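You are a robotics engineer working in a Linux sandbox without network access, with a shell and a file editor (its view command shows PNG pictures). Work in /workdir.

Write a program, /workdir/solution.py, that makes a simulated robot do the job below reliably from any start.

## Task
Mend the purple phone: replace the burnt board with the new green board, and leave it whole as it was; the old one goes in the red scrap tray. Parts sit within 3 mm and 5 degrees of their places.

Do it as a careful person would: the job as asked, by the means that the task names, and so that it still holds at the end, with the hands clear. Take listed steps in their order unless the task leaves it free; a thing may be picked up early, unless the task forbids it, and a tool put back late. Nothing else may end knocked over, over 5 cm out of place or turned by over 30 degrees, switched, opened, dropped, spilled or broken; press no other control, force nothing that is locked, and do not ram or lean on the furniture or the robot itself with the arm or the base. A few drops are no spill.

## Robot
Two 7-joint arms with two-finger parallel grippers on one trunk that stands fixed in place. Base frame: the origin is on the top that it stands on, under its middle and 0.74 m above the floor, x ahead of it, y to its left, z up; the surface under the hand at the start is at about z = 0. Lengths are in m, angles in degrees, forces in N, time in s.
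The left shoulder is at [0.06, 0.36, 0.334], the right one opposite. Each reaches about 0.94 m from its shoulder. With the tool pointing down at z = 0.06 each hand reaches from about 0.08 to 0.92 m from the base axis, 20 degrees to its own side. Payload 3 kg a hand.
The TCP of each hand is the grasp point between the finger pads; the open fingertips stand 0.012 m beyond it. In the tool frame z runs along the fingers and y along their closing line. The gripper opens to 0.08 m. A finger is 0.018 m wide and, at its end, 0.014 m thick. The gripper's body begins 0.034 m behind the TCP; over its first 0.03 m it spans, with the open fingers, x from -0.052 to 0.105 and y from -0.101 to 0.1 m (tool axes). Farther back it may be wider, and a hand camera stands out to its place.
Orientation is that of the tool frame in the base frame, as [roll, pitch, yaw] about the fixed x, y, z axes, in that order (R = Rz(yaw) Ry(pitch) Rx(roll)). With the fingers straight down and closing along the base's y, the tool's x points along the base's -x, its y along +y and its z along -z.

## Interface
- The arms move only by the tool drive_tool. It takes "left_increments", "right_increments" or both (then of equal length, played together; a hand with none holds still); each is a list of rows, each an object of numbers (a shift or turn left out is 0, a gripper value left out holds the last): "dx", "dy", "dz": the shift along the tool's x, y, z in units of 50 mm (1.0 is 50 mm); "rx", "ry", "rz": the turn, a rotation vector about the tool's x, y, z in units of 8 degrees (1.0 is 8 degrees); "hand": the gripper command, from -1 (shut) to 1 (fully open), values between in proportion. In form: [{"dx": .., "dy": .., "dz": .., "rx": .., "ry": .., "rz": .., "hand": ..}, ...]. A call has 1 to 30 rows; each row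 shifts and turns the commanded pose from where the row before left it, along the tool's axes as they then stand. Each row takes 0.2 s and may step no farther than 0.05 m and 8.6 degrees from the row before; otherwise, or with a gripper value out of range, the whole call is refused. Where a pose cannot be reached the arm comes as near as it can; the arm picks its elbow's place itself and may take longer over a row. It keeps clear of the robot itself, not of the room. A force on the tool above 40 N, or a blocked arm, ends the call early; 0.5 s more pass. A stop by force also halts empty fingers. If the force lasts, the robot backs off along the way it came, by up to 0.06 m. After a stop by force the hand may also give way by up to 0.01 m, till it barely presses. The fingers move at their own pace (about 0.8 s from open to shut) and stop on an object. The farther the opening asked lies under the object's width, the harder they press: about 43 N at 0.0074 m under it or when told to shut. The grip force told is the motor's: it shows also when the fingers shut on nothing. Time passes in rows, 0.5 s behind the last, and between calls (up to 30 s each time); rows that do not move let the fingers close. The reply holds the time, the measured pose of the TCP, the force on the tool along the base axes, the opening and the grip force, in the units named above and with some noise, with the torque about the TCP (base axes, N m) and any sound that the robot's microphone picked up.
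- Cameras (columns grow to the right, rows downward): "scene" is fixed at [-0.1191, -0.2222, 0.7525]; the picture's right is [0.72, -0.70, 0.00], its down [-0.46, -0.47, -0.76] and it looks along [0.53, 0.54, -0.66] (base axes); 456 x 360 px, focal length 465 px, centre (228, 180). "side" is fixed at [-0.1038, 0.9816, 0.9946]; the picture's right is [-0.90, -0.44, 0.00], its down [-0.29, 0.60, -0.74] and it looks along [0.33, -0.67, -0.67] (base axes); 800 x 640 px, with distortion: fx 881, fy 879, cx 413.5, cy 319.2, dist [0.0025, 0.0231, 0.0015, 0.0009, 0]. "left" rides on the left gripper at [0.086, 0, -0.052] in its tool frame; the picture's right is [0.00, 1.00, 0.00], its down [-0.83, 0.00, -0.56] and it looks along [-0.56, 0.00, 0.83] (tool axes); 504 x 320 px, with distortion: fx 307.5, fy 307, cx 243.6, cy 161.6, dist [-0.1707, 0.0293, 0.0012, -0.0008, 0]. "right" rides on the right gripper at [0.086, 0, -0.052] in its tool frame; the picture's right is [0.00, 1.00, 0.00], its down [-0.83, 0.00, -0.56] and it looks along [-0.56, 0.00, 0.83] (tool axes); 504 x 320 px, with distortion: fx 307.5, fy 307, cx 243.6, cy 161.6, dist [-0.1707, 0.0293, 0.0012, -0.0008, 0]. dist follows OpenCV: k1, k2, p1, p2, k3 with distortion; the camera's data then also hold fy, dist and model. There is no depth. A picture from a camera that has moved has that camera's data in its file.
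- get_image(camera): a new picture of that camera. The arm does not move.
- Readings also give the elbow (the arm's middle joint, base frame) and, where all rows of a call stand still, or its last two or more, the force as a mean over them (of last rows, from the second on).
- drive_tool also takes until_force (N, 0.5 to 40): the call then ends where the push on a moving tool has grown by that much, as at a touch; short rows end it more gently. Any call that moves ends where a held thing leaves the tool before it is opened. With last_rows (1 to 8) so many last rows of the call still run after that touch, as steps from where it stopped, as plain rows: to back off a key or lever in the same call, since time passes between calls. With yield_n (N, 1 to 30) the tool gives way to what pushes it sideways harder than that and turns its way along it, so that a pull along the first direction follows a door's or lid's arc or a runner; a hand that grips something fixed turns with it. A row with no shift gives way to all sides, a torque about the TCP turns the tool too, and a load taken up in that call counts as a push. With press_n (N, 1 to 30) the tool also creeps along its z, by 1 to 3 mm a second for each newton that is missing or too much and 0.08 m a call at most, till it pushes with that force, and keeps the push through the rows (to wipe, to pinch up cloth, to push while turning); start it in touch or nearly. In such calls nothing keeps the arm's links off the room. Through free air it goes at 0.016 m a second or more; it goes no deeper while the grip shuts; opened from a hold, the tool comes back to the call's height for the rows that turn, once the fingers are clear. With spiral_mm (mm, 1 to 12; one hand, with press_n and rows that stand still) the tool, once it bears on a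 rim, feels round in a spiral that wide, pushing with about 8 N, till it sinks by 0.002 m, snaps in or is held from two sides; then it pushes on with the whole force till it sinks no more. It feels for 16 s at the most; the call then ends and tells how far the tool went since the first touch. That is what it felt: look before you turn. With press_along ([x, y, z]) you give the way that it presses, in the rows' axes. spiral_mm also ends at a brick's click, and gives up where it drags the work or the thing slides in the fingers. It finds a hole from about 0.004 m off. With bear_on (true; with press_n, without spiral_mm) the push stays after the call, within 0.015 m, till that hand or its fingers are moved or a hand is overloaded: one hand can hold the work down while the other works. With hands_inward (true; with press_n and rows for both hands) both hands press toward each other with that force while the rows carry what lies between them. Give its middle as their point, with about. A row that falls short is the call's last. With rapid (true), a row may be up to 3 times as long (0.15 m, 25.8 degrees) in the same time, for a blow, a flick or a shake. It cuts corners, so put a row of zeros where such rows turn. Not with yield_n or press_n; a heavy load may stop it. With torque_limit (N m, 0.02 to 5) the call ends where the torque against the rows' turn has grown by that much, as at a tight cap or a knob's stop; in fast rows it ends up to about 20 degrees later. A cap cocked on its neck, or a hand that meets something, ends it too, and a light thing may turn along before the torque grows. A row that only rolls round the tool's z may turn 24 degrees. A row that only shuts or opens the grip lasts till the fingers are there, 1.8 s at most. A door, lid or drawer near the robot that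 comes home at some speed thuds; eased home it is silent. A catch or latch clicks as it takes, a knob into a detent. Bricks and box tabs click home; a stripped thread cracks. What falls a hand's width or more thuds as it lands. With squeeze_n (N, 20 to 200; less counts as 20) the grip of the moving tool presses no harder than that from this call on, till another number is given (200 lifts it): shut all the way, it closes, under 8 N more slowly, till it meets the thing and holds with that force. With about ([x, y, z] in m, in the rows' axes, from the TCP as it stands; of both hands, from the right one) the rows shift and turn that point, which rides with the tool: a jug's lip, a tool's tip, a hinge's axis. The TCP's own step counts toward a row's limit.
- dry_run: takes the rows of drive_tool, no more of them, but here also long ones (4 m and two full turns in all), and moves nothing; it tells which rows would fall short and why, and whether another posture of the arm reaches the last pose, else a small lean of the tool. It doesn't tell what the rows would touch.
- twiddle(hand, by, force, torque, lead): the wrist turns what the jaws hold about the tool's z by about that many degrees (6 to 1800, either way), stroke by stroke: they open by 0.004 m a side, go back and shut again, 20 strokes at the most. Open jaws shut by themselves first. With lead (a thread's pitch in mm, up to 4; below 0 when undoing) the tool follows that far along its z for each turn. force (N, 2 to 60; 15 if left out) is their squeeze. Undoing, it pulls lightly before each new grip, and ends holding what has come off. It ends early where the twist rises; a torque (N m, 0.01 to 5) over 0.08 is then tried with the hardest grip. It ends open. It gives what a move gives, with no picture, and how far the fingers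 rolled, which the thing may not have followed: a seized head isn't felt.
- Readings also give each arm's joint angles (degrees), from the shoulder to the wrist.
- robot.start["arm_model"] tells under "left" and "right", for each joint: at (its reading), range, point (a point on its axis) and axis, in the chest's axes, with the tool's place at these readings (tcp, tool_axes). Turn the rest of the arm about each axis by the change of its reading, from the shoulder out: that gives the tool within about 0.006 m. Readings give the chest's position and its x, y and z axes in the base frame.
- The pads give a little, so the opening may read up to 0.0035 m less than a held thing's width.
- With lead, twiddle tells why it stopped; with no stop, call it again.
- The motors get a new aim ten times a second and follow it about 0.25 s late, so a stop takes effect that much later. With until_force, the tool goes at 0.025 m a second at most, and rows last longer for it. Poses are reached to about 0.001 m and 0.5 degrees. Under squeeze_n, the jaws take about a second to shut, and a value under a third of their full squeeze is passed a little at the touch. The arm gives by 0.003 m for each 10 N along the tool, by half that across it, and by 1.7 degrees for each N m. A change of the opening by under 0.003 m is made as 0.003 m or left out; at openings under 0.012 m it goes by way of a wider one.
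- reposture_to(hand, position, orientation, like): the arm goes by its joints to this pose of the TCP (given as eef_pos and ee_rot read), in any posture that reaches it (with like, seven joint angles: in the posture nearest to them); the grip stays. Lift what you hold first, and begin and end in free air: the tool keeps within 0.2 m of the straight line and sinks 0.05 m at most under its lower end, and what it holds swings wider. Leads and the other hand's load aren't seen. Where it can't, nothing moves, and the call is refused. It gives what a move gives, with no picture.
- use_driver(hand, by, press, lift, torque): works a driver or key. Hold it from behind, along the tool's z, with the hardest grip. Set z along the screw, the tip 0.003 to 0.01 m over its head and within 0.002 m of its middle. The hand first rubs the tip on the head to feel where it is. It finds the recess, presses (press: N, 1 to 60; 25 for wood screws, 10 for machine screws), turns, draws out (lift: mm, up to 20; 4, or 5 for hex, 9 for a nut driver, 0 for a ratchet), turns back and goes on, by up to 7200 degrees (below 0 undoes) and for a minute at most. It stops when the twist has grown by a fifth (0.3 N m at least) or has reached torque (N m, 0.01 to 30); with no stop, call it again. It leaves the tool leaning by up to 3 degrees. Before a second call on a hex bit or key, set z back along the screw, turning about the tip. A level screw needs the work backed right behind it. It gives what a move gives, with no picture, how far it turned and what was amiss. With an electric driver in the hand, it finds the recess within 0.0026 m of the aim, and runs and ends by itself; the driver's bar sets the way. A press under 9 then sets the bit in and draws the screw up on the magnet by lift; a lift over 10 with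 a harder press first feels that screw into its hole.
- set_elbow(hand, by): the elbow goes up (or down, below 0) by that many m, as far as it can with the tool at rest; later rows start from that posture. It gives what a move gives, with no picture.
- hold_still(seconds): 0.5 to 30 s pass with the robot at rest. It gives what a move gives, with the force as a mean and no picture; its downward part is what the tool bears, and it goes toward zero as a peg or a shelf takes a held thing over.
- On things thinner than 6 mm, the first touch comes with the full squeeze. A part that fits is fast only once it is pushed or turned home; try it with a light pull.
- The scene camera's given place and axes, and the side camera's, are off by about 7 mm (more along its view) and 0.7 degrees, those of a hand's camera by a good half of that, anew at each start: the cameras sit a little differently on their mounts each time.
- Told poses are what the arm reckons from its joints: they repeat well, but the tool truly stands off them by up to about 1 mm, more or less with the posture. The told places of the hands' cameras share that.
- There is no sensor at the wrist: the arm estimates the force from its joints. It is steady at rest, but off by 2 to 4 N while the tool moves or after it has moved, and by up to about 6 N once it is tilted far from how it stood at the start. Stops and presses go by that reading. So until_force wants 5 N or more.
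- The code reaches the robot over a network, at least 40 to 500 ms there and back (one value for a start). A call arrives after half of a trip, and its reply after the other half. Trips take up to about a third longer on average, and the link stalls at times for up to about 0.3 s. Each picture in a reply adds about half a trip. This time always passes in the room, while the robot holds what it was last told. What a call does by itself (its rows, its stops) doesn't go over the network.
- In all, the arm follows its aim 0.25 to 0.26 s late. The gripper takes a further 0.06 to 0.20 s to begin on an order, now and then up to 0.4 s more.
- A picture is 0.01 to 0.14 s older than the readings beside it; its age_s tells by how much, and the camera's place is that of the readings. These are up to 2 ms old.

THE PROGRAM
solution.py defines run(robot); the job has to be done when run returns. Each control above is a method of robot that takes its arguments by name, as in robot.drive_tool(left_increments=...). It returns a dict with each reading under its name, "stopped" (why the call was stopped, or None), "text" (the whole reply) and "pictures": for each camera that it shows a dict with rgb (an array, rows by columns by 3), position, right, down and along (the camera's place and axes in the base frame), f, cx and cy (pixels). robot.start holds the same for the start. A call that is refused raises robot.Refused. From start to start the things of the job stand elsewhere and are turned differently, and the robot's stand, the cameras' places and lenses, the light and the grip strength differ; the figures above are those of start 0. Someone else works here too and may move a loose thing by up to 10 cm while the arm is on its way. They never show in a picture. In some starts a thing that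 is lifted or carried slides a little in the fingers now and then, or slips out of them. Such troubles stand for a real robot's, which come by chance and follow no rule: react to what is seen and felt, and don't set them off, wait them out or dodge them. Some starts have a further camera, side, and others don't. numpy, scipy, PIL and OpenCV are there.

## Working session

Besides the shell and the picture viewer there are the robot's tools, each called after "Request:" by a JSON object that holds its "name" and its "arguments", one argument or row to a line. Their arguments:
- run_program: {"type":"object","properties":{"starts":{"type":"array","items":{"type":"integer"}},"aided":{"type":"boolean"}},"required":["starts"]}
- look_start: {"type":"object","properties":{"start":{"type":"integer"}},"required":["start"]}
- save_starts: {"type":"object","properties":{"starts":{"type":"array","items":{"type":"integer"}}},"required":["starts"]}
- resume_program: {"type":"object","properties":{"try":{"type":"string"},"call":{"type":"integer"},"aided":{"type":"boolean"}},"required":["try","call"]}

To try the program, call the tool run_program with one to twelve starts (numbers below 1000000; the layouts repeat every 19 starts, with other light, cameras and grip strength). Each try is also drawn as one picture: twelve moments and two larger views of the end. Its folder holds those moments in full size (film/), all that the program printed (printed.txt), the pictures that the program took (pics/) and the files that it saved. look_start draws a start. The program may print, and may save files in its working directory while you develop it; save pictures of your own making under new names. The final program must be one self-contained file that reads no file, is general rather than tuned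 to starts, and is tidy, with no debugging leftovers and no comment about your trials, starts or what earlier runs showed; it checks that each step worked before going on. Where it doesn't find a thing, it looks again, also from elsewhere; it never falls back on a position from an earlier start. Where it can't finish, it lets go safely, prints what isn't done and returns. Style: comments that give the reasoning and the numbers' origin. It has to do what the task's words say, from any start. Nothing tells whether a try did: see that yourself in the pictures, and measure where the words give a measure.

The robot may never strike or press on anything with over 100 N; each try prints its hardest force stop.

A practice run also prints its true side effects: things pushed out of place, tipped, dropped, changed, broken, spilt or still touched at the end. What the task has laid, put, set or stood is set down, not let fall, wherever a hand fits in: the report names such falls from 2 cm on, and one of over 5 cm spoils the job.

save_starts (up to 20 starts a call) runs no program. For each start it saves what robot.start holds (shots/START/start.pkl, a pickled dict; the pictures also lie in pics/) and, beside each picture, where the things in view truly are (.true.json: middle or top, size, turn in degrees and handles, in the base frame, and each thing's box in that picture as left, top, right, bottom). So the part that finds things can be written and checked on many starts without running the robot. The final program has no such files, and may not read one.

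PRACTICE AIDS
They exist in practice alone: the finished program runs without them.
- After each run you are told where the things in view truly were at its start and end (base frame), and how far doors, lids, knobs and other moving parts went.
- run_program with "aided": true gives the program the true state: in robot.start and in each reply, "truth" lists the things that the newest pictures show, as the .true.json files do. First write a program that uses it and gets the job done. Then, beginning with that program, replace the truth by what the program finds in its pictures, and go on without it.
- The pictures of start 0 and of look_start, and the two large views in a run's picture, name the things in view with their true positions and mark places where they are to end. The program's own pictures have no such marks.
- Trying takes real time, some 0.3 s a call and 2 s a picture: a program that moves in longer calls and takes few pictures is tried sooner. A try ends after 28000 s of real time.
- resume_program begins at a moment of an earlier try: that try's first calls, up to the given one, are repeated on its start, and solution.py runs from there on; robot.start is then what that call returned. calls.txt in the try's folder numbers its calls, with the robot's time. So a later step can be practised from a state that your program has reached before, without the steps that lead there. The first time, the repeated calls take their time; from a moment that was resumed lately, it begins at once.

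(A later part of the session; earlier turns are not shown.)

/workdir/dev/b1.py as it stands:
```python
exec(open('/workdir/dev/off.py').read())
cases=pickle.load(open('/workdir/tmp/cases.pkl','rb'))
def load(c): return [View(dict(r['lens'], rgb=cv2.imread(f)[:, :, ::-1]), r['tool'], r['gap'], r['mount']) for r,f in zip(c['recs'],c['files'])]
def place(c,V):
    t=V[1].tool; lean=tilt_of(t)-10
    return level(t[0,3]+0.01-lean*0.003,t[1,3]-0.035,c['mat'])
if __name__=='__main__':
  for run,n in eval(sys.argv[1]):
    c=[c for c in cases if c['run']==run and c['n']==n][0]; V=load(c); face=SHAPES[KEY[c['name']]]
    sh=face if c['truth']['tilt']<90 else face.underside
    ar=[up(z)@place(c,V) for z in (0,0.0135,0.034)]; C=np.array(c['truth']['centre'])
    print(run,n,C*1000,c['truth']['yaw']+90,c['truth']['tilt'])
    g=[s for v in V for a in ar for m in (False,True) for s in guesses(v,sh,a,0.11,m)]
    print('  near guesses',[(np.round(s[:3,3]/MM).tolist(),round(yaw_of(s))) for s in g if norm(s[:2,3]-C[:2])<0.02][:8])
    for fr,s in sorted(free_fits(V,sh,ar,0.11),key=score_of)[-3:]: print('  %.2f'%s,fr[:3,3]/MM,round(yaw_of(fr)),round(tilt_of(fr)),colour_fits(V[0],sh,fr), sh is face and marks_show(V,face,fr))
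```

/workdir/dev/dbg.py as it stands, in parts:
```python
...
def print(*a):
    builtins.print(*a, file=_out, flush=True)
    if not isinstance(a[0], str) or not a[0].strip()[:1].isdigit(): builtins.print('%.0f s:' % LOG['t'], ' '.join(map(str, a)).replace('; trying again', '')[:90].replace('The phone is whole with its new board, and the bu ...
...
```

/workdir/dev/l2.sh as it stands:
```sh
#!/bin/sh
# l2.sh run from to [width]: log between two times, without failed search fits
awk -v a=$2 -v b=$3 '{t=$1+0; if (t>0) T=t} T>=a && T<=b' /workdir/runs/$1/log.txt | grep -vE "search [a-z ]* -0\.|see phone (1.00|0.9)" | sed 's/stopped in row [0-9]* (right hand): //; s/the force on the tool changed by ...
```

```bash
cd /workdir; rm -rf tmp/src_v7; cp -r src tmp/src_v7; dev/l2.sh 066_start451 488 548 230; echo; dev/l2.sh 066_start452 655 680 260
```

```text
 490.0 #65 see new board 0.96 [273.5 69.2 32.2 yaw 3.4 tilt 6.2] T ([0.281, 0.069, 0.036], 3.0, 6)
 492.3 #66 take see new board 0.95 [274.4 69.2 43.4 yaw 3.2 tilt 6.2] T ([0.281, 0.069, 0.047], 3.0, 6)
 492.3 gap 45.2 hold [-0.6 -0. 0.6 0.1 15. -0.2] F [0.2 0.7 0.6]
 492.3 INSERT new board
new board: it has to be gripped anew
 492.3 LAY_ASIDE new board
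 495.7 #67 insert/lay_aside/carry/carry see new board 0.93 [348.8 315.5 45.4 yaw 0.2 tilt 0.4] T ([0.356, 0.315, 0.049], 0.0, 0)
 502.2 stop: touch [352.4 315.2 14.1 yaw -0.4 tilt 15.1] F [-0.5 -0.2 2.9] gap 0.0452
 502.2 release at [352.4 315.2 14.1 yaw -0.4 tilt 15.1] part-seat [ 77.7 266.4 -31. -0. 0. -0.3] hold [ 2.5 0.1 1.1 0.1 -15.1 -0.3]
 506.5 #68 insert/lay_aside/set_down see new board 0.96 [349.2 315.4 -0.0 yaw -0.6 tilt 0.0] T ([0.356, 0.315, 0.003], 0.0, 0)
 506.5 TAKE new board
 506.5 grasp [-1.8 18. 14.4] turn 90 rel tilt 0 tool [347.5 333.5 14.3 yaw 89.4 tilt 0.0] room 0.015 bite 3.7
 511.7 #69 see new board 0.88 [348.3 316.3 -0.1 yaw -0.1 tilt 0.0] T ([0.356, 0.315, 0.003], 0.0, 0)
 511.7 grasp [-1.8 18. 14.4] turn 90 rel tilt 0 tool [346.5 334.3 14.3 yaw 89.9 tilt 0.0] room 0.015 bite 3.7
 518.4 #70 see new board 0.83 [348.5 316.4 -0.1 yaw -0.1 tilt 0.0] T ([0.356, 0.315, 0.003], 0.0, 0)
 521.2 #71 take see new board 0.79 [347.3 316.8 43.0 yaw -0.5 tilt 0.3] T ([0.355, 0.315, 0.046], -1.0, 0)
 521.2 gap 7.4 hold [-2.3 18.4 1.5 -0. 0.1 90.3] F [ 0.2 -1.1 0.5]
 521.2 INSERT new board
new board: it has to be gripped anew
 521.2 LAY_ASIDE new board
 522.2 #72 insert/lay_aside/carry/carry see new board 0.80 [348.8 316.3 43.8 yaw -0.1 tilt 0.4] T ([0.356, 0.314, 0.047], 0.0, 0)
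 528.8 stop: touch [347.8 334.4 14.2 yaw 90.4 tilt 0.3] F [-0.1 0.1 0.6] gap 0.0074
 528.8 release at [347.8 334.4 14.2 yaw 90.4 tilt 0.3] part-seat [ 78.2 266.9 -31.8 -0.2 -0. -0.2] hold [18.5 -2.2 1.4 -0.1 -0.1 90.4]
 533.1 #73 insert/lay_aside/set_down see new board 0.87 [348.7 315.0 -0.0 yaw 0.3 tilt 0.0] T ([0.357, 0.314, 0.003], 0.0, 0)
 533.1 TAKE new board
 533.1 grasp [-1.8 18. 14.4] turn 90 rel tilt 0 tool [346.8 333.0 14.3 yaw 90.3 tilt 0.0] room 0.015 bite 3.7
 535.9 #74 see new board 0.89 [348.9 315.1 -0.1 yaw 0.4 tilt 0.0] T ([0.357, 0.314, 0.003], 0.0, 0)
 535.9 grasp [-1.8 18. 14.4] turn 90 rel tilt 0 tool [346.9 333.1 14.2 yaw 90.4 tilt 0.0] room 0.015 bite 3.7
 542.3 #75 see new board 0.85 [348.5 315.3 -0.1 yaw 0.3 tilt 0.0] T ([0.357, 0.314, 0.003], 0.0, 0)
 545.3 #76 take see new board 0.84 [348.8 316.3 44.0 yaw 0.6 tilt 0.2] T ([0.357, 0.314, 0.047], 1.0, 0)
 545.3 gap 7.4 hold [-2.3 18.3 1.7 -0.1 0.1 89.8] F [-0.7 -1. -1. ]
 545.3 INSERT new board
new board: it has to be gripped anew
 545.3 LAY_ASIDE new board
 546.2 #77 insert/lay_aside/carry/carry see new board 0.89 [348.5 316.2 44.0 yaw 0.1 tilt 0.2] T ([0.356, 0.315, 0.047], 0.0, 0)

 661.0 #71 see new board 0.92 [264.6 308.1 13.0 yaw -25.6 tilt 0.0] T ([0.272, 0.305, 0.016], -25.0, 0)
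 665.0 #72 see new board 0.93 [263.6 307.9 12.9 yaw -25.4 tilt 0.0] T ([0.272, 0.305, 0.016], -25.0, 0)
new board: the arm fell short; trying again
 669.6 HUNT new board
 670.7 dry: right hand would fall short: row 1, 2, 3 (row 1: the arm would meet the other arm; short by 0.045 m and 0.0 degrees; no clear posture reaches the last pose from here; it does with the tool turned by [
 670.7 dry: right hand would fall short: row 1, 2 (row 1: the arm would meet the other arm; short by 0.045 m and 0.0 degrees; another posture of the arm reaches the last pose)
 670.7 dry: right hand would fall short: row 1 (row 1: the arm would meet the other arm; short by 0.045 m and 0.0 degrees; another posture of the arm reaches the last pose)
 670.7 dry: right hand would fall short: row 1, 3 (row 1: the arm would meet the other arm; short by 0.045 m and 0.0 degrees; no clear posture reaches the last pose from here; it does with the tool turned by [30.
 670.7 dry: right hand would fall short: row 1 (row 1: the arm would meet the other arm; short by 0.045 m and 0.0 degrees; another posture of the arm reaches the last pose)
Stopped: the new board was not found. Not done: put in the new board; put in the speaker; put in the battery; put in the aerial; put in the back cover.
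```

```bash
cd /workdir; dev/l2.sh 066_start453 730 780 260; echo; dev/l2.sh 066_start453 288 345 200; echo; dev/l2.sh 066_start456 50 185 200
```

```text
 732.4 #87 take see battery 0.90 [390.4 -25.4 44.2 yaw -0.2 tilt 0.2] T ([0.39, -0.024, 0.048], 0.0, 0)
 732.4 gap 42.9 hold [-0.5 0.1 -0. 0. 0.1 -0.2] F [0. 0.5 0.4]
 732.4 INSERT battery
 735.1 DROP battery [([17, -37, 29], 1.0, 31)]
battery: dropped [([17, -37, 29], 1.0, 31)]; trying again
 737.3 HUNT battery
 742.6 #88 hunt/search see phone 0.86 [272.3 96.6 -0.1 yaw 0.8 tilt 0.0] T ([0.277, 0.097, 0.019], 1.0, 0)
 742.6 #88 hunt/search search battery 0.68 [289.4 61.6 26.9 yaw -0.0 tilt 28.8] T ([0.29, 0.059, 0.029], 1.0, 31)
 742.6 #88 hunt/search search battery(U) 0.77 [167.9 215.5 -1.9 yaw 90.5 tilt 0.0] T ([0.29, 0.059, 0.029], 1.0, 31)
 742.6 TAKE battery
 742.6 dry: right hand would fall short: row 1, 2, 3 (row 1: the arm would meet the other arm; short by 0.014 m and 1.0 degrees; no clear posture reaches the last pose from here; it does with the tool turned by [
 742.6 dry: right hand would fall short: row 1, 2, 3 (row 1: the arm would meet the other arm; short by 0.016 m and 11.0 degrees; another posture of the arm reaches the last pose)
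Stopped: the battery is out of reach. Not done: put in the battery; put in the aerial; put in the back cover.

 288.0 #40 take see speaker 0.99 [231.3 97.6 42.5 yaw -0.2 tilt 0.1] T ([0.231, 0.098, 0.045], 0.0, 0)
 288.0 gap 47.1 hold [-6. 0.1 0.1 0. 0. -0. ] F [-0.4 0.6 1.2]
 288.0 LAY_ASIDE speaker
 289.9 DROP speaker [([-23, -68, 13], 0.0, 27)]
speaker: dropped [([-23, -68, 13], 0.0, 27)]; trying again
 292.1 HUNT speaker
 297.6 #41 hunt/search see phone 0.83 [274.6 98.7 -0.2 yaw 0.2 tilt 0.0] T ([0.279, 0.099, 0.019], 0.0, 0)
 297.6 #41 hunt/search search speaker 0.95 [251.3 29.4 10.7 yaw -0.2 tilt 26.1] T ([0.252, 0.029, 0.013], 0.0, 26)
 297.6 #41 hunt/search search speaker(U) -0.77 [344.7 98.0 23.3 yaw -3.5 tilt 7.3] d T ([0.252, 0.029, 0.013], 0.0, 26)
 297.6 TAKE speaker
 297.6 grasp [-0. 3.6 14.7] turn 90 rel tilt 15 tool [250.8 26.2 25.5 yaw 89.0 tilt 11.2] room 0.015 bite 4.4
 330.5 #43 see speaker 1.00 [252.1 30.0 11.0 yaw 0.0 tilt 26.1] T ([0.252, 0.029, 0.013], 0.0, 26)
 330.5 grasp [-0. 3.6 14.4] turn 90 rel tilt 15 tool [251.6 26.8 25.5 yaw 89.1 tilt 11.2] room 0.015 bite 4.7
LIMIT ['take', 'approach']
 337.2 stop: the force on the tool passed its limit at 40 N (the reading [251.4 26.9 26.3 yaw 89.3 tilt 11.5] F [ 0.8 -0.3 1.2] gap 0.0243
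 337.2 #44 see speaker 1.00 [252.3 29.3 10.7 yaw -0.2 tilt 26.1] T ([0.252, 0.029, 0.013], 0.0, 26)
 340.1 #45 take see speaker 1.00 [252.4 30.7 43.1 yaw -0.0 tilt 26.5] T ([0.251, 0.029, 0.046], 0.0, 26)
 340.1 gap 8.1 hold [ -0.1 -3. 4.2 -11.8 11.8 89.7] F [0.7 0.2 0.7]
 340.1 LAY_ASIDE speaker
 341.9 #46 lay_aside/carry/carry see speaker 1.00 [270.6 -19.7 43.6 yaw 0.0 tilt 0.1] T ([0.27, -0.02, 0.046], 0.0, 2)

 52.9 heard: pop -> open 1
 53.8 #10 take see back cover 0.95 [325.8 98.9 41.5 yaw -0.0 tilt 0.2] T ([0.325, 0.099, 0.047], 0.0, 0)
 53.8 gap 57.1 hold [ 0.5 0. 0.9 -0. -0.2 0. ] F [-0.4 0.8 -2.3]
 53.8 LAY_ASIDE back cover
 55.8 DROP back cover [([6, -66, 18], 4.0, 24)]
back cover: dropped [([6, -66, 18], 4.0, 24)]; trying again
 58.6 HUNT back cover
 64.3 #11 hunt/search search back cover 0.94 [332.3 30.8 10.8 yaw 0.1 tilt 22.6] T ([0.332, 0.029, 0.016], 0.0, 23)
 64.3 #11 hunt/search search back cover(U) -0.77 [478.3 94.7 -4.2 yaw 68.1 tilt 38.4] d T ([0.332, 0.029, 0.016], 0.0, 23)
 64.3 TAKE back cover
 64.3 grasp [ 1.6 29. 24.7] turn -0 rel tilt 23 tool [333.7 48.1 44.7 yaw 0.0 tilt 0.0] room 0 bite 0.0
 95.0 #13 see back cover 1.00 [332.8 31.1 11.2 yaw 0.1 tilt 22.6] T ([0.332, 0.029, 0.016], 0.0, 23)
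 95.0 grasp [ 1.6 29. 24.7] turn -0 rel tilt 23 tool [334.3 48.5 45.1 yaw -0.0 tilt 0.0] room 0 bite 0.0
 95.0 DRAG back cover 
 120.6 HUNT back cover
 126.9 #14 /hunt/search search back cover 0.90 [332.4 5.9 -0.3 yaw 0.1 tilt 0.0] T ([0.332, 0.006, 0.005], 0.0, 0)
 126.9 #14 /hunt/search search back cover(U) -0.57 [390.4 100.5 -0.1 yaw -88.2 tilt 0.0] d T ([0.332, 0.006, 0.005], 0.0, 0)
 126.9 grasp [ 0. 0. 22.6] turn -0 rel tilt 0 tool [332.4 5.9 22.3 yaw 0.0 tilt 0.0] room 0 bite 0.0
 158.9 #16 see back cover 1.00 [332.9 5.9 -0.2 yaw 0.1 tilt 0.0] T ([0.332, 0.006, 0.005], 0.0, 0)
 158.9 grasp [ 0. 0. 22.6] turn -0 rel tilt 0 tool [333.0 5.9 22.4 yaw -0.0 tilt 0.0] room 0 bite 0.0
 158.9 DRAG back cover 
 167.1 stop: touch [332.9 6.5 22.3 yaw -0.1 tilt 0.2] F [-1. 0.4 1.5] gap 0.0
LIMIT ['approach', 'drag']
 178.2 stop: the force on the tool passed its limit at 40 N (the reading [334.7 -12.8 22.2 yaw -0.2 tilt 0.1] F [ 1. 1.1 -0.7] gap 0.0001
 179.9 HUNT back cover
```

```bash
cd /workdir; cat > dev/q.py <<'E'
import pickle,sys,numpy as np
run,t0,t1=sys.argv[1],float(sys.argv[2]),float(sys.argv[3])
for t,c,who,T,j,n,st in pickle.load(open(f'/workdir/runs/{run}/q.pkl','rb')):
    if t0<=t<=t1: print('%.1f'%t,c[:5],'/'.join(who)[-30:],np.round(T[:3,3]*1000,1),'yaw %.1f tilt %.1f'%(np.degrees(np.arctan2(-T[0,1],T[1,1])),np.degrees(np.arccos(min(1,abs(T[2,2]))))),np.round(j).astype(int),n,(st or '')[:30])
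E
python dev/q.py 066_start452 652 672; echo; python dev/q.py 053_start414 152 173; grep -n "dry:" runs/066_start452/log.txt | tail -5 | cut -c1-100; awk '$2>655' runs/066_start452/calls.txt | tr '\n' ';'
```

```text
652.5 drive take/approach/look_from [ 3.195e+02 -2.000e-01  6.560e+01] yaw 89.7 tilt 0.3 [ 20  19  29 146 -28  19 -15] 10 
654.4 drive take/approach/look_from [ 3.194e+02 -3.000e-01  6.560e+01] yaw 51.2 tilt 0.1 [ 28  17  22 147 -21  18  18] 6 
656.3 drive take/approach/look_from [320.    0.   65.9] yaw 12.3 tilt 0.2 [ 36  16  15 147 -13  18  51] 6 
658.1 drive take/approach/look_from [3.199e+02 1.000e-01 6.550e+01] yaw -26.5 tilt 0.2 [ 45  16   8 147  -7  17  86] 6 
661.0 drive take/approach/look_from [265.3 306.8  65.9] yaw -25.9 tilt 14.9 [54 48 19 92  1 42 92] 11 
663.3 drive take/approach [266.2 306.1  66.8] yaw -26.0 tilt 15.1 [54 48 19 92  2 41 92] 1 
665.0 drive take/approach/look_from [265.2 308.5  65.2] yaw -25.7 tilt 0.3 [ 54  50  23  89 -24  46 112] 3 
666.9 drive take/approach [264.2 307.8  60.6] yaw -25.6 tilt 0.0 [ 54  50  23  89 -24  46 112] 7 
667.7 drive take/approach [264.3 307.9  60.8] yaw -25.6 tilt 0.0 [ 54  50  23  89 -24  46 112] 6 
668.8 drive back_off [264.3 307.9  60.7] yaw -25.6 tilt 0.0 [ 54  50  23  89 -24  46 112] 1 
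669.6 drive back_off/rise/rise [264.3 307.8  63.8] yaw -25.6 tilt 0.1 [ 54  50  23  89 -24  46 112] 1 
670.7 drive hunt/search [264.2 307.8  63.6] yaw -25.6 tilt 0.0 [ 54  50  23  89 -24  46 112] 1 

153.3 drive rap/set_down/release/rise/rise [374.7 254.4  64.9] yaw 0.2 tilt 0.3 [56 45  8 92 -9 43 68] 5 
154.9 drive take/approach [374.6 254.5  64.7] yaw 0.2 tilt 0.3 [56 45  8 92 -9 43 68] 1 
156.8 drive take/approach/look_from [265.5 308.2  64.2] yaw -26.7 tilt 0.2 [ 66  47   8  90  -9  44 105] 5 
159.9 drive take/approach [265.9 308.7  39.6] yaw -25.5 tilt 0.3 [ 46  56  33  87 -37  48 118] 7 
161.3 drive take/approach [265.9 308.8  35.9] yaw -25.5 tilt 0.3 [ 46  56  33  87 -37  48 118] 4 
162.5 drive take/approach [266.6 308.4  33.1] yaw -25.5 tilt 0.4 [ 47  57  32  87 -38  48 119] 3 
164.3 drive take/approach [265.4 308.7  27.5] yaw -25.5 tilt 0.4 [ 47  57  32  86 -38  47 119] 6 
165.5 drive take [265.7 308.7  27.6] yaw -25.5 tilt 0.3 [ 47  57  32  86 -37  48 118] 1 
166.3 drive take [265.7 308.7  27.6] yaw -25.5 tilt 0.3 [ 47  57  32  86 -37  48 118] 4 
167.2 drive take [266.1 308.5  34.9] yaw -25.5 tilt 0.4 [ 47  56  32  87 -37  48 118] 4 
168.4 drive back_off/rise/rise [265.8 309.   65.4] yaw -25.5 tilt 0.4 [ 48  52  30  88 -32  48 116] 3 
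171.2 drive insert/line_up/carry [274.5  99.1  65.2] yaw 0.2 tilt 0.4 [ 28  27  34 134 -34  27  88] 11 
172.0 drive insert/line_up/carry [274.   99.4  57.4] yaw 0.2 tilt 0.1 [ 29  28  32 133 -35  26  89] 1 
172.9 drive insert/line_up [273.6  98.7  58.1] yaw 0.2 tilt 0.1 [ 29  28  32 133 -35  26  90] 1 
180: 670.7     dry: right hand would fall short: row 1 (row 1: the arm would meet the other arm; sho
181: 670.7     dry: right hand would fall short: row 1 (row 1: the arm would meet the other arm; sho
182: 670.7     dry: right hand would fall short: row 1 (row 1: the arm would meet the other arm; sho
183: 670.7     dry: right hand would fall short: row 1 (row 1: the arm would meet the other arm; sho
184: 670.7     dry: right hand would fall short: row 1 (row 1: the arm would meet the other arm; sho
362 656.3 s drive_tool;363 658.1 s drive_tool;364 661.0 s drive_tool;365 661.1 s get_image;366 661.9 s dry_run;367 662.4 s dry_run;368 663.3 s drive_tool;369 665.0 s drive_tool;370 665.1 s get_image;371 665.8 s dry_run;372 666.9 s drive_tool;373 667.7 s drive_tool;374 668.8 s drive_tool;375 669.6 s drive_tool;376 670.7 s drive_tool;377 670.9 s dry_run;378 671.0 s dry_run;379 671.2 s dry_run;380 671.4 s dry_run;381 671.6 s dry_run;382 671.8 s dry_run;383 671.9 s dry_run;384 672.1 s dry_run;385 672.2 s dry_run;386 672.4 s dry_run;387 672.5 s dry_run;388 672.7 s dry_run;389 672.9 s dry_run;390 673.0 s dry_run;391 673.2 s dry_run;392 673.4 s dry_run;393 674.3 s drive_tool;394 675.1 s drive_tool;
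```

```bash
cd /workdir; for f in runs/*/log.txt; do if ! grep -q "DROP\|FLIP" $f; then grep -h "it left the fingers\|gripped anew" $f | sed 's/; trying again//'; fi; done | sort | uniq -c; n=0; for f in runs/*/log.txt; do if ! grep -q "DROP\|FLIP" $f; then n=$((n+1)); fi; done; echo plain runs $n; dev/l2.sh 062_start437 296 318 210; cat dev/off.py; cat dev/b2.py
```

```text
      2 back cover: it has to be gripped anew
      9 battery: it has to be gripped anew
     10 battery: it left the fingers
      2 burnt board: it left the fingers
      1 new board: it had to be gripped anew
     11 new board: it has to be gripped anew
      5 new board: it left the fingers
      2 speaker: it has to be gripped anew
plain runs 114
 297.3 #49 insert/press_home see new board 0.85 [273.0 98.4 30.5 yaw 0.3 tilt 0.0] T ([0.28, 0.099, 0.034], 0.0, 0)
 297.3 TAKE speaker
 300.4 #50 see speaker -0.00 [270.0 -19.3 -0.3 yaw 0.1 tilt 0.0] d T ([0.294, -0.093, 0.002], -1.0, 0)
 300.4 #50 search speaker 1.00 [292.8 -92.3 -0.3 yaw -0.9 tilt 0.0] T ([0.294, -0.093, 0.002], -1.0, 0)
 300.4 grasp [-1. 0. 13.5] turn -0 rel tilt 0 tool [291.8 -92.3 13.2 yaw -0.9 tilt 0.0] room 0.015 bite 4.2
 304.1 #51 see speaker 1.00 [292.9 -93.3 -0.3 yaw -0.7 tilt 0.0] T ([0.294, -0.093, 0.002], -1.0, 0)
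 304.1 grasp [-1. 0. 13.5] turn -0 rel tilt 0 tool [291.9 -93.3 13.2 yaw -0.7 tilt 0.0] room 0.015 bite 4.2
 310.7 #52 see speaker 1.00 [292.8 -93.1 -0.5 yaw -0.7 tilt 0.0] T ([0.294, -0.093, 0.002], -1.0, 0)
 313.6 #53 take see speaker 0.97 [293.4 -94.0 43.3 yaw -0.6 tilt 0.1] T ([0.294, -0.094, 0.046], -1.0, 0)
 313.6 gap 47.0 hold [-5.6 0. 0.1 -0. -0. 0.2] F [ 0.2 -0.6 0.5]
 313.6 INSERT speaker
speaker: it has to be gripped anew
 313.6 LAY_ASIDE speaker
 315.2 #54 insert/lay_aside/carry see speaker 0.97 [270.2 -19.4 44.1 yaw -0.2 tilt 0.4] T ([0.271, -0.019, 0.047], 0.0, 0)
"""offline helpers on top of the solution's vision code"""
import sys, pickle, glob, time, os
for p in ('p1_frames', 'p2_shapes', 'p3_vision'): exec(open('/workdir/src/%s.py' % p).read())
np.set_printoptions(precision=2, suppress=True, linewidth=200)
RUNS = ['012_start1', '012_start16'] + ['015_start%d' % i for i in (3, 5, 7, 10, 11, 18, 19, 23)]
X = pickle.load(open('/workdir/tmp/mount1.pkl', 'rb'))
def six(f): return np.r_[f[:3, 3]/MM, spin_of(f)]
def F(run, tag): return sorted(glob.glob('/workdir/runs/%s/*%s.pkl' % (run, tag)))
_off = {}
def offset(run):
    if run not in _off:
        r = pickle.load(open(F(run, 'fingers')[-1], 'rb')); q = r['reading']
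        T = pose(q['right_eef_pos'], Rotation.from_euler('xyz', q['right_ee_rot'], degrees=True).as_rotvec(degrees=True))
        _off[run] = inv(T) @ camera_frame(r['pictures']['right'])
    return _off[run]
def views(run, tag):
    out = []
    for f in F(run, tag):
        r = pickle.load(open(f, 'rb')); p = r['pictures']['right']
        v = View(p, camera_frame(p) @ inv(offset(run)), r['reading']['right_finger_gap'], offset(run) @ nudge(X[run][:6]))
        v.truth = r.get('truth', []); v.name = run+'/'+os.path.basename(f)[:-4]; out.append(v)
    return out
NAME = dict(cover='purple', aerial='aerial', battery='silver battery', speaker='speaker', old='burnt', new='new green', tray='red scrap', holder='clamped', phone='clamped')
SHAPES = dict(cover=draw_cover(), aerial=draw_aerial(), battery=draw_battery(), speaker=draw_speaker(), old=draw_board('brown', 'gold', 'black'), new=draw_board('green', 'silver', 'silver'), tray=draw_tray(), holder=draw_holder(), phone=draw_phone())
def true_frame(v, k):
    for t in v.truth:
        if NAME[k] in t['name']:
            return level(*t['centre'][:2], max(t['foot_top_z'][0], 0), t['yaw']+90) @ level({'old': -0.007, 'new': -0.007, 'holder': -0.004, 'phone': -0.004}.get(k, 0), 0)
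def canvas(v, scale=3, gamma=0.7):
    return cv2.resize((255*(v.rgb/np.percentile(v.rgb, 99.7)).clip(0, 1)**gamma).astype(np.uint8)[:, :, ::-1].copy(), None, fx=scale, fy=scale, interpolation=cv2.INTER_CUBIC)
def overlay(v, shape, M, scale=2, im=None):
    if im is None: im = canvas(v, scale)
    m = Match(v, shape, M, 2)
    for p, g, i in zip(v.project(apply(M, m.points)), m.agrees, m.seen):
        if i: cv2.circle(im, tuple(np.round((p+0.5)*scale*4-2).astype(int)), 6, (0, 255, 0) if g else (0, 0, 255), -1, cv2.LINE_AA, 2)
    return im
def tile(ims, cols):
    H = max(i.shape[0] for i in ims); W = max(i.shape[1] for i in ims)
    ims = [cv2.copyMakeBorder(i, 0, H-i.shape[0], 0, W-i.shape[1], 0) for i in ims]
    while len(ims) % cols: ims.append(np.zeros_like(ims[0]))
    return np.vstack([np.hstack(ims[i:i+cols]) for i in range(0, len(ims), cols)])
def logged(run):
    """views of a run of the real program"""
    recs = pickle.load(open('/workdir/runs/%s/views.pkl' % run, 'rb'))
    files = sorted(glob.glob('/workdir/runs/%s/pics/*_right.png' % run), key=lambda f: int(os.path.basename(f).split('_')[0]))[1:]
    out = {}
    for r, f in zip(recs, files):
        v = View(dict(r['lens'], rgb=cv2.imread(f)[:, :, ::-1]), r['tool'], r['gap'], r['mount']); v.rec = r; v.truth = r['truth']; v.file = f; v.mount = r['mount']
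        out[r['n']] = v
    assert len(recs) == len(files), (len(recs), len(files))
    return out
KEY = {'back cover': 'cover', 'aerial': 'aerial', 'battery': 'battery', 'speaker': 'speaker', 'burnt board': 'old', 'new board': 'new', 'scrap tray': 'tray', 'phone': 'holder'}
# b2.py variantfile [filter] : success and false accepts of fallen_fits on logged hunts
exec(open('/workdir/dev/b1.py').read().split("if __name__")[0])
import collections, multiprocessing
cv2.setNumThreads(1)
if sys.argv[1]!='-': exec(open(sys.argv[1]).read())
def kind(t): return 'up' if t['tilt']<5 else 'lean' if t['tilt']<60 else 'side' if t['tilt']<120 else 'downlean' if t['tilt']<175 else 'down'
pos=[];neg=[];cnt=collections.Counter()
for c in cases:
    V=load(c); t=c['truth']
    vis=t and all(v.shows(np.array(t['centre'])+np.array([[0,0,0],[.008,0,0],[-.008,0,0],[0,.015,0],[0,-.015,0]])).all() for v in V) and np.abs(place(c,V)[:2,3]-t['centre'][:2]).max()<0.1
    if vis:
        k=(c['run'],c['name'],tuple(t['centre'])); cnt[k]+=1; kk=(c['name'],kind(t))
        if cnt[k]<=2 and kind(t)!='side' and cnt[kk]<(4 if kind(t) in('up','down') and t['centre'][2]<0.006 else 12): pos.append(c); cnt[kk]+=1
    elif not t or not any(v.shows(np.array(t['centre']),True) for v in V):
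        cnt['n',c['name']]+=1
        if cnt['n',c['name']]%3==1 and cnt['n',c['name']]<30: neg.append(c)
def one(c):
    V=load(c); face=SHAPES[KEY[c['name']]]; t0=time.process_time()
    sides=fallen_fits(V,face,[up(z)@place(c,V) for z in (0,0.0135,0.034)],0.11)
    best=(0,None,None)
    for sh,fits in sides:
        for fr,s in fits:
            if s>best[0] and s>=FAIR and colour_fits(V[0],sh,fr) and fr[0,3]<0.47 and fr[2,3]<0.05 and not (c['name']=='burnt board' and colour_fits(V[0],SHAPES['new'],fr)): best=(s,fr,sh)
    s,fr,sh=best; t=c['truth']; ok=None
    if fr is not None:
        x0,x1,_,_=sh.bounds(); mid=apply(fr,np.array([(x0+x1)/2,0,sh.blocks[0][4]/2]))
        ok=bool(bool(t) and norm(mid-t['centre'])<0.005 and (sh is face)==(t['tilt']<90) and abs(tilt_of(fr)-min(t['tilt'],180-t["tilt"]))<8)
    return s,ok,time.process_time()-t0,(None if fr is None else (np.round(fr[:3,3]/MM).tolist(),round(tilt_of(fr)),'F' if sh is face else 'U'))
flt=sys.argv[2].split(',')
pos=[c for c in pos if any(f in c['name'] for f in flt)]; neg=[c for c in neg if any(f in c['name'] for f in flt)]
with multiprocessing.Pool(2) as p: R=p.map(one,pos+neg,1)
tab=collections.defaultdict(str)
for c,(s,ok,t,d) in zip(pos+neg,R):
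    isneg=any(c is x for x in neg)
    tab[c['name'],'absent' if isneg else kind(c['truth'])]+= '.' if ok is None else ('G' if s>=GOOD else 'g') if ok else ('X' if s>=GOOD else 'x')
    if ok is False or (ok is None and not isneg and '-v' in sys.argv): print('  ',c['run'],c['n'],c['name'],'%.2f'%s,d,c['truth'] and (c['truth']['centre'],c['truth']['tilt']))
for n in sorted({k[0] for k in tab}): print(n,{k[1]:v for k,v in sorted(tab.items()) if k[0]==n})
print('found',sum(bool(r[1]) for r in R),'of',len(pos),'false',sum(r[1] is False for r in R),'time %.1f'%np.mean([r[2] for r in R]))
```

```bash
cd /workdir; dev/l2.sh 066_start454 298 720 150 | grep -v "dry:\|see phone" | head -50; echo;  dev/l2.sh 066_start450 742 1160 150 | grep -v "dry:\|see phone" | head -50
```

```text
 298.6 DROP speaker [([17, -85, 5], 5.0, 90)]
speaker: dropped [([17, -85, 5], 5.0, 90)]; trying again
 306.4 HUNT speaker
 313.4 #41 hunt/search search speaker 0.85 [434.9 -136.9 22.0 yaw 4.1 tilt 40.4] T ([0.341, -0.036, 0.005], 5.0, 90)
 313.4 #41 hunt/search search speaker(U) -0.58 [255.8 48.6 25.5 yaw 0.2 tilt 0.0] d T ([0.341, -0.036, 0.005], 5.0, 90)
 313.4 TAKE speaker
 313.4 grasp [-10.5 17.6 17.8] turn -8 rel tilt 40 tool [437.3 -122.2 44.7 yaw -0.0 tilt 0.0] room 0 bite 0.0
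 342.7 #43 see speaker 0.77 [425.4 -137.3 29.3 yaw 5.9 tilt 40.4]
 342.7 grasp [-10.3 20.7 17.7] turn -11 rel tilt 40 tool [426.9 -120.0 52.7 yaw 0.0 tilt 0.0] room 0 bite 0.0
 347.0 #44 see speaker 0.83 [423.4 -134.3 31.2 yaw 7.1 tilt 40.4] T ([0.341, -0.036, 0.005], 5.0, 90)
 347.0 grasp [-10.2 21. 17.7] turn -12 rel tilt 40 tool [424.6 -117.1 54.9 yaw 0.0 tilt 0.0] room 0 bite 0.0
 347.0 DRAG speaker 
 370.3 HUNT speaker
 375.9 #45 /hunt/search search speaker 0.68 [440.2 -115.5 23.2 yaw -2.0 tilt 51.2] T ([0.341, -0.036, 0.005], 5.0, 90)
 375.9 #45 /hunt/search search speaker(U) -0.45 [464.5 -101.7 13.1 yaw -7.0 tilt 0.0] d T ([0.341, -0.036, 0.005], 5.0, 90)
 405.4 #47 /hunt/search search speaker(U) -0.41 [476.8 -101.5 -0.4 yaw -3.0 tilt 0.0] d T ([0.341, -0.036, 0.005], 5.0, 90)
 432.4 #49 /hunt/search see speaker 0.00 d T ([0.341, -0.036, 0.005], 5.0, 90)
 432.4 #49 /hunt/search search speaker(U) -0.53 [395.2 56.1 13.1 yaw 0.1 tilt 0.0] d T ([0.341, -0.036, 0.005], 5.0, 90)
 463.2 #51 /hunt/search see speaker 0.00 d T ([0.341, -0.036, 0.005], 5.0, 90)
 463.2 #51 /hunt/search search speaker(U) -0.47 [248.2 -81.7 -0.3 yaw -90.3 tilt 0.0] d T ([0.341, -0.036, 0.005], 5.0, 90)
 496.3 #53 /hunt/search see speaker 0.00 d T ([0.341, -0.036, 0.005], 5.0, 90)
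 496.3 #53 /hunt/search search speaker(U) 0.73 [337.1 -36.0 5.3 yaw 4.6 tilt 33.5] T ([0.341, -0.036, 0.005], 5.0, 90)
 496.3 grasp [-9.2 -0. 19.1] turn -4 rel tilt 33 tool [340.0 -35.7 26.3 yaw 0.0 tilt 0.0] room 0 bite 0.0
 528.3 #55 see speaker(U) 0.71 [335.9 -36.3 6.0 yaw 5.0 tilt 33.5] T ([0.341, -0.036, 0.005], 5.0, 90)
 528.3 #55 search speaker(U) -0.71 [337.5 39.1 5.9 yaw -88.6 tilt 0.0] d T ([0.341, -0.036, 0.005], 5.0, 90)
 528.3 grasp [-9.2 0.6 19.1] turn -4 rel tilt 33 tool [338.8 -35.6 26.9 yaw 0.0 tilt 0.0] room 0 bite 0.0
 528.3 DRAG speaker 
 537.7 stop: touch [338.6 -35.0 21.6 yaw 0.0 tilt 0.1] F [-4.4 -2.8 9.2] gap 0.0
 551.3 HUNT speaker
 557.1 #56 /hunt/search see speaker 0.00 d T ([0.357, -0.06, 0.005], 5.0, 90)
 557.1 #56 /hunt/search search speaker(U) -0.64 [254.9 49.2 24.7 yaw 0.7 tilt 0.0] d T ([0.357, -0.06, 0.005], 5.0, 90)
 584.1 #58 /hunt/search see speaker 0.00 d T ([0.357, -0.06, 0.005], 5.0, 90)
 584.1 #58 /hunt/search search speaker(U) 0.74 [353.2 -60.3 5.2 yaw 3.6 tilt 31.6] T ([0.357, -0.06, 0.005], 5.0, 90)
 610.4 #60 /hunt/search see speaker 0.00 d T ([0.357, -0.06, 0.005], 5.0, 90)
 610.4 #60 /hunt/search search speaker(U) -0.73 [316.1 21.6 29.1 yaw -88.9 tilt 18.5] d T ([0.357, -0.06, 0.005], 5.0, 90)
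 635.4 #62 /hunt/search see speaker 0.00 d T ([0.357, -0.06, 0.005], 5.0, 90)
 635.4 #62 /hunt/search search speaker(U) -0.48 [255.0 49.3 23.7 yaw -0.2 tilt 0.0] d T ([0.357, -0.06, 0.005], 5.0, 90)
 661.0 #64 /hunt/search see speaker 0.00 d T ([0.357, -0.06, 0.005], 5.0, 90)
 661.0 #64 /hunt/search search speaker(U) -0.47 [355.9 49.8 13.4 yaw -0.2 tilt 0.0] d T ([0.357, -0.06, 0.005], 5.0, 90)
 661.0 grasp [ 0.5 0. 14. ] turn -0 rel tilt 15 tool [361.0 -59.4 16.8 yaw 3.6 tilt 16.7] room 0.015 bite 4.8
 689.4 #66 see speaker(U) 0.71 [353.9 -60.6 5.0 yaw 4.0 tilt 31.6] T ([0.357, -0.06, 0.005], 5.0, 90)
 689.4 #66 search speaker(U) -0.70 [335.9 41.5 5.0 yaw -88.0 tilt 0.0] d T ([0.357, -0.06, 0.005], 5.0, 90)
 689.4 grasp [ 0.5 0. 14. ] turn -0 rel tilt 15 tool [361.6 -59.8 16.7 yaw 4.0 tilt 16.7] room 0.015 bite 4.8
 696.7 #67 see speaker(U) 0.89 [352.6 -60.7 5.7 yaw 3.0 tilt 31.6] T ([0.357, -0.06, 0.005], 5.0, 90)
 700.3 #68 take see speaker(U) 0.84 [351.1 -60.8 50.3 yaw 3.9 tilt 31.5] T ([0.357, -0.06, 0.048], 5.0, 90)
 700.3 gap 47.3 hold [ 2.2 0.1 -0.7 -0. -14.9 0.1] F [-0.3 -1.2 -2.7]
 700.3 TURN_OVER speaker
 711.8 #69 turn_over/hand_over see speaker(U) 1.00 [379.8 1.0 191.2 yaw -109.6 tilt 89.8] T ([0.386, -0.001, 0.19], 129.0, 89)
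speaker: the left fingers closed to 4 mm; trying again

 743.4 DROP speaker [([-40, -40, 31], -3.0, 91)]
speaker: dropped [([-40, -40, 31], -3.0, 91)]; trying again
 752.5 HUNT speaker
 759.8 #84 hunt/search see speaker 0.00 d T ([0.285, 0.01, 0.03], -3.0, 91)
 759.8 #84 hunt/search search speaker(U) -0.55 [367.0 52.6 12.9 yaw -1.2 tilt 0.0] d T ([0.285, 0.01, 0.03], -3.0, 91)
 786.2 #86 hunt/search see speaker 0.00 d T ([0.285, 0.01, 0.03], -3.0, 91)
 786.2 #86 hunt/search search speaker(U) -0.50 [366.1 49.8 12.9 yaw 4.1 tilt 0.0] d T ([0.285, 0.01, 0.03], -3.0, 91)
 814.8 #88 hunt/search see speaker 0.00 d T ([0.285, 0.01, 0.03], -3.0, 91)
 814.8 #88 hunt/search search speaker(U) -0.64 [383.3 -56.9 -0.4 yaw -90.0 tilt 0.0] d T ([0.285, 0.01, 0.03], -3.0, 91)
 841.9 #90 hunt/search see speaker 0.00 d T ([0.285, 0.01, 0.03], -3.0, 91)
 841.9 #90 hunt/search search speaker(U) -0.60 [254.9 49.4 22.7 yaw 1.8 tilt 0.0] d T ([0.285, 0.01, 0.03], -3.0, 91)
 868.9 #92 hunt/search see speaker 0.00 d 
 868.9 #92 hunt/search search speaker(U) -0.47 [356.1 49.8 13.3 yaw -0.2 tilt 0.0] d 
 896.2 #94 hunt/search see speaker 0.00 d T ([0.285, 0.01, 0.03], -3.0, 91)
 896.2 #94 hunt/search search speaker(U) -0.50 [253.5 46.9 33.7 yaw 0.4 tilt 0.0] d T ([0.285, 0.01, 0.03], -3.0, 91)
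 924.8 #96 hunt/search see speaker 0.00 d 
 924.8 #96 hunt/search search speaker(U) -0.51 [383.6 -59.3 13.0 yaw -89.5 tilt 0.0] d 
 953.6 #98 hunt/search search speaker 0.68 [279.8 65.7 3.3 yaw -64.2 tilt 68.3] T ([0.285, 0.01, 0.03], -3.0, 91)
 953.6 #98 hunt/search search speaker(U) -0.54 [342.0 234.9 -0.4 yaw 0.5 tilt 0.0] d T ([0.285, 0.01, 0.03], -3.0, 91)
 953.6 TAKE speaker
 953.6 grasp [-20.2 34.7 15.7] turn 28 rel tilt 68 tool [293.6 67.1 44.2 yaw -0.0 tilt 0.0] room 0 bite 0.0
 981.1 #100 see speaker -0.13 [278.9 65.8 3.9 yaw -64.1 tilt 68.3] d T ([0.285, 0.01, 0.03], -3.0, 91)
 981.1 HUNT speaker
 987.7 #101 /sight/hunt/search see speaker 0.00 d T ([0.285, 0.01, 0.03], -3.0, 91)
 987.7 #101 /sight/hunt/search search speaker(U) -0.59 [255.2 49.2 22.4 yaw 0.9 tilt 0.0] d T ([0.285, 0.01, 0.03], -3.0, 91)
1014.9 #103 /sight/hunt/search see speaker 0.00 d T ([0.285, 0.01, 0.03], -3.0, 91)
1014.9 #103 /sight/hunt/search search speaker(U) -0.54 [255.9 49.2 24.0 yaw -0.2 tilt 0.0] d T ([0.285, 0.01, 0.03], -3.0, 91)
1043.1 #105 /sight/hunt/search see speaker 0.00 d T ([0.285, 0.01, 0.03], -3.0, 91)
1043.1 #105 /sight/hunt/search search speaker(U) -0.49 [188.3 182.6 -0.5 yaw -20.2 tilt 0.0] d T ([0.285, 0.01, 0.03], -3.0, 91)
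1070.4 #107 /sight/hunt/search see speaker 0.00 d T ([0.285, 0.01, 0.03], -3.0, 91)
1070.4 #107 /sight/hunt/search search speaker(U) -0.63 [382.8 -57.1 -0.3 yaw -90.3 tilt 0.0] d T ([0.285, 0.01, 0.03], -3.0, 91)
1097.8 #109 /sight/hunt/search see speaker 0.00 d 
1097.8 #109 /sight/hunt/search search speaker(U) 0.75 [393.7 49.6 23.7 yaw 0.6 tilt 8.2]
1124.2 #111 see speaker(U) 1.00 [395.0 49.8 23.8 yaw 1.1 tilt 8.2]
1130.4 #112 see speaker(U) 0.62 [394.9 49.8 23.6 yaw 1.0 tilt 8.2]
1134.6 #113 take see speaker(U) 0.87 [395.7 50.3 40.7 yaw 1.2 tilt 8.2]
1134.6 gap 48.0 hold [-0.9 0. 2.6 -0. 0.1 0. ] F [ -2.5 1.6 -14. ]
1134.6 TURN_OVER speaker
1143.2 stop: the held thing left the tool; the commanded pose is now the [398.2 49.6 115.2 yaw 1.4 tilt 8.3] F [ 1.1 1.9 -2.1] gap 0.028
speaker: it left the fingers; trying again
1157.0 HUNT speaker
```

```bash
cd /workdir; cat dev/raw.py; cat dev/b1.py | head -40; python dev/raw.py 5 4 45 066_start454:41,42,56,57@0.348,-0.047,0.005 066_start450:84,85,86,87@0.285,0.01,0.03
```

```text
# raw.py scale cols half run:n,n@x,y,z -> crops round a point (mm)
exec(open('/workdir/dev/off.py').read())
scale=float(sys.argv[1]); half=int(sys.argv[3]); ims=[]
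for a in sys.argv[4:]:
    a,p=a.split('@'); run,ns=a.split(':'); V=logged(run); p=np.array(eval(p))*MM
    for n in ns.split(','):
        v=V[int(n)]; im=canvas(v,scale); u,w=(v.project(p)*scale).astype(int); h=int(half*scale)
        im=cv2.copyMakeBorder(im,h,h,h,h,0)[max(w,0):max(w,0)+2*h,max(u,0):max(u,0)+2*h].copy()
        cv2.putText(im,'%s #%s'%(run,n),(5,18),0,0.6,(0,255,255),2); ims.append(im)
cv2.imwrite('/workdir/tmp/a.png',tile(ims,int(sys.argv[2])))
exec(open('/workdir/dev/off.py').read())
cases=pickle.load(open('/workdir/tmp/cases.pkl','rb'))
def load(c): return [View(dict(r['lens'], rgb=cv2.imread(f)[:, :, ::-1]), r['tool'], r['gap'], r['mount']) for r,f in zip(c['recs'],c['files'])]
def place(c,V):
    t=V[1].tool; lean=tilt_of(t)-10
    return level(t[0,3]+0.01-lean*0.003,t[1,3]-0.035,c['mat'])
if __name__=='__main__':
  for run,n in eval(sys.argv[1]):
    c=[c for c in cases if c['run']==run and c['n']==n][0]; V=load(c); face=SHAPES[KEY[c['name']]]
    sh=face if c['truth']['tilt']<90 else face.underside
    ar=[up(z)@place(c,V) for z in (0,0.0135,0.034)]; C=np.array(c['truth']['centre'])
    print(run,n,C*1000,c['truth']['yaw']+90,c['truth']['tilt'])
    g=[s for v in V for a in ar for m in (False,True) for s in guesses(v,sh,a,0.11,m)]
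    print('  near guesses',[(np.round(s[:3,3]/MM).tolist(),round(yaw_of(s))) for s in g if norm(s[:2,3]-C[:2])<0.02][:8])
    for fr,s in sorted(free_fits(V,sh,ar,0.11),key=score_of)[-3:]: print('  %.2f'%s,fr[:3,3]/MM,round(yaw_of(fr)),round(tilt_of(fr)),colour_fits(V[0],sh,fr), sh is face and marks_show(V,face,fr))
```

View /workdir/tmp/a.png

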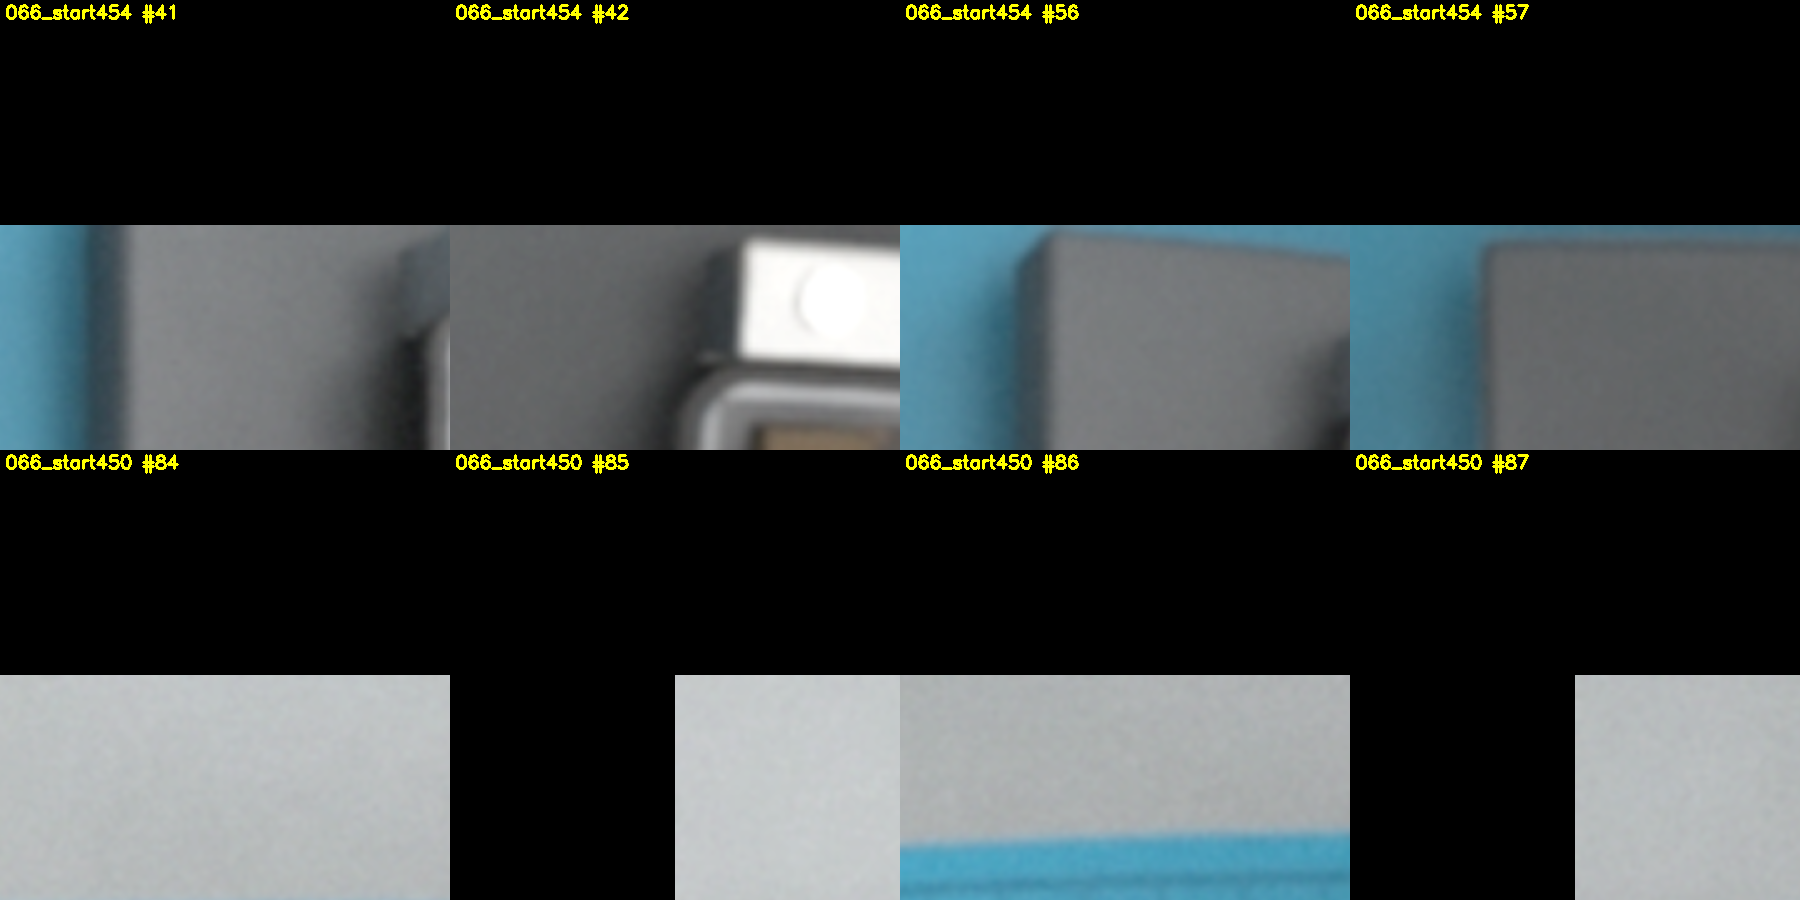

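```bash
cd /workdir; python dev/raw.py 3 4 55 066_start454:41,42,56,57@348,-47,5 066_start450:84,85,86,87@285,10,30
```

```text
(no output)
```

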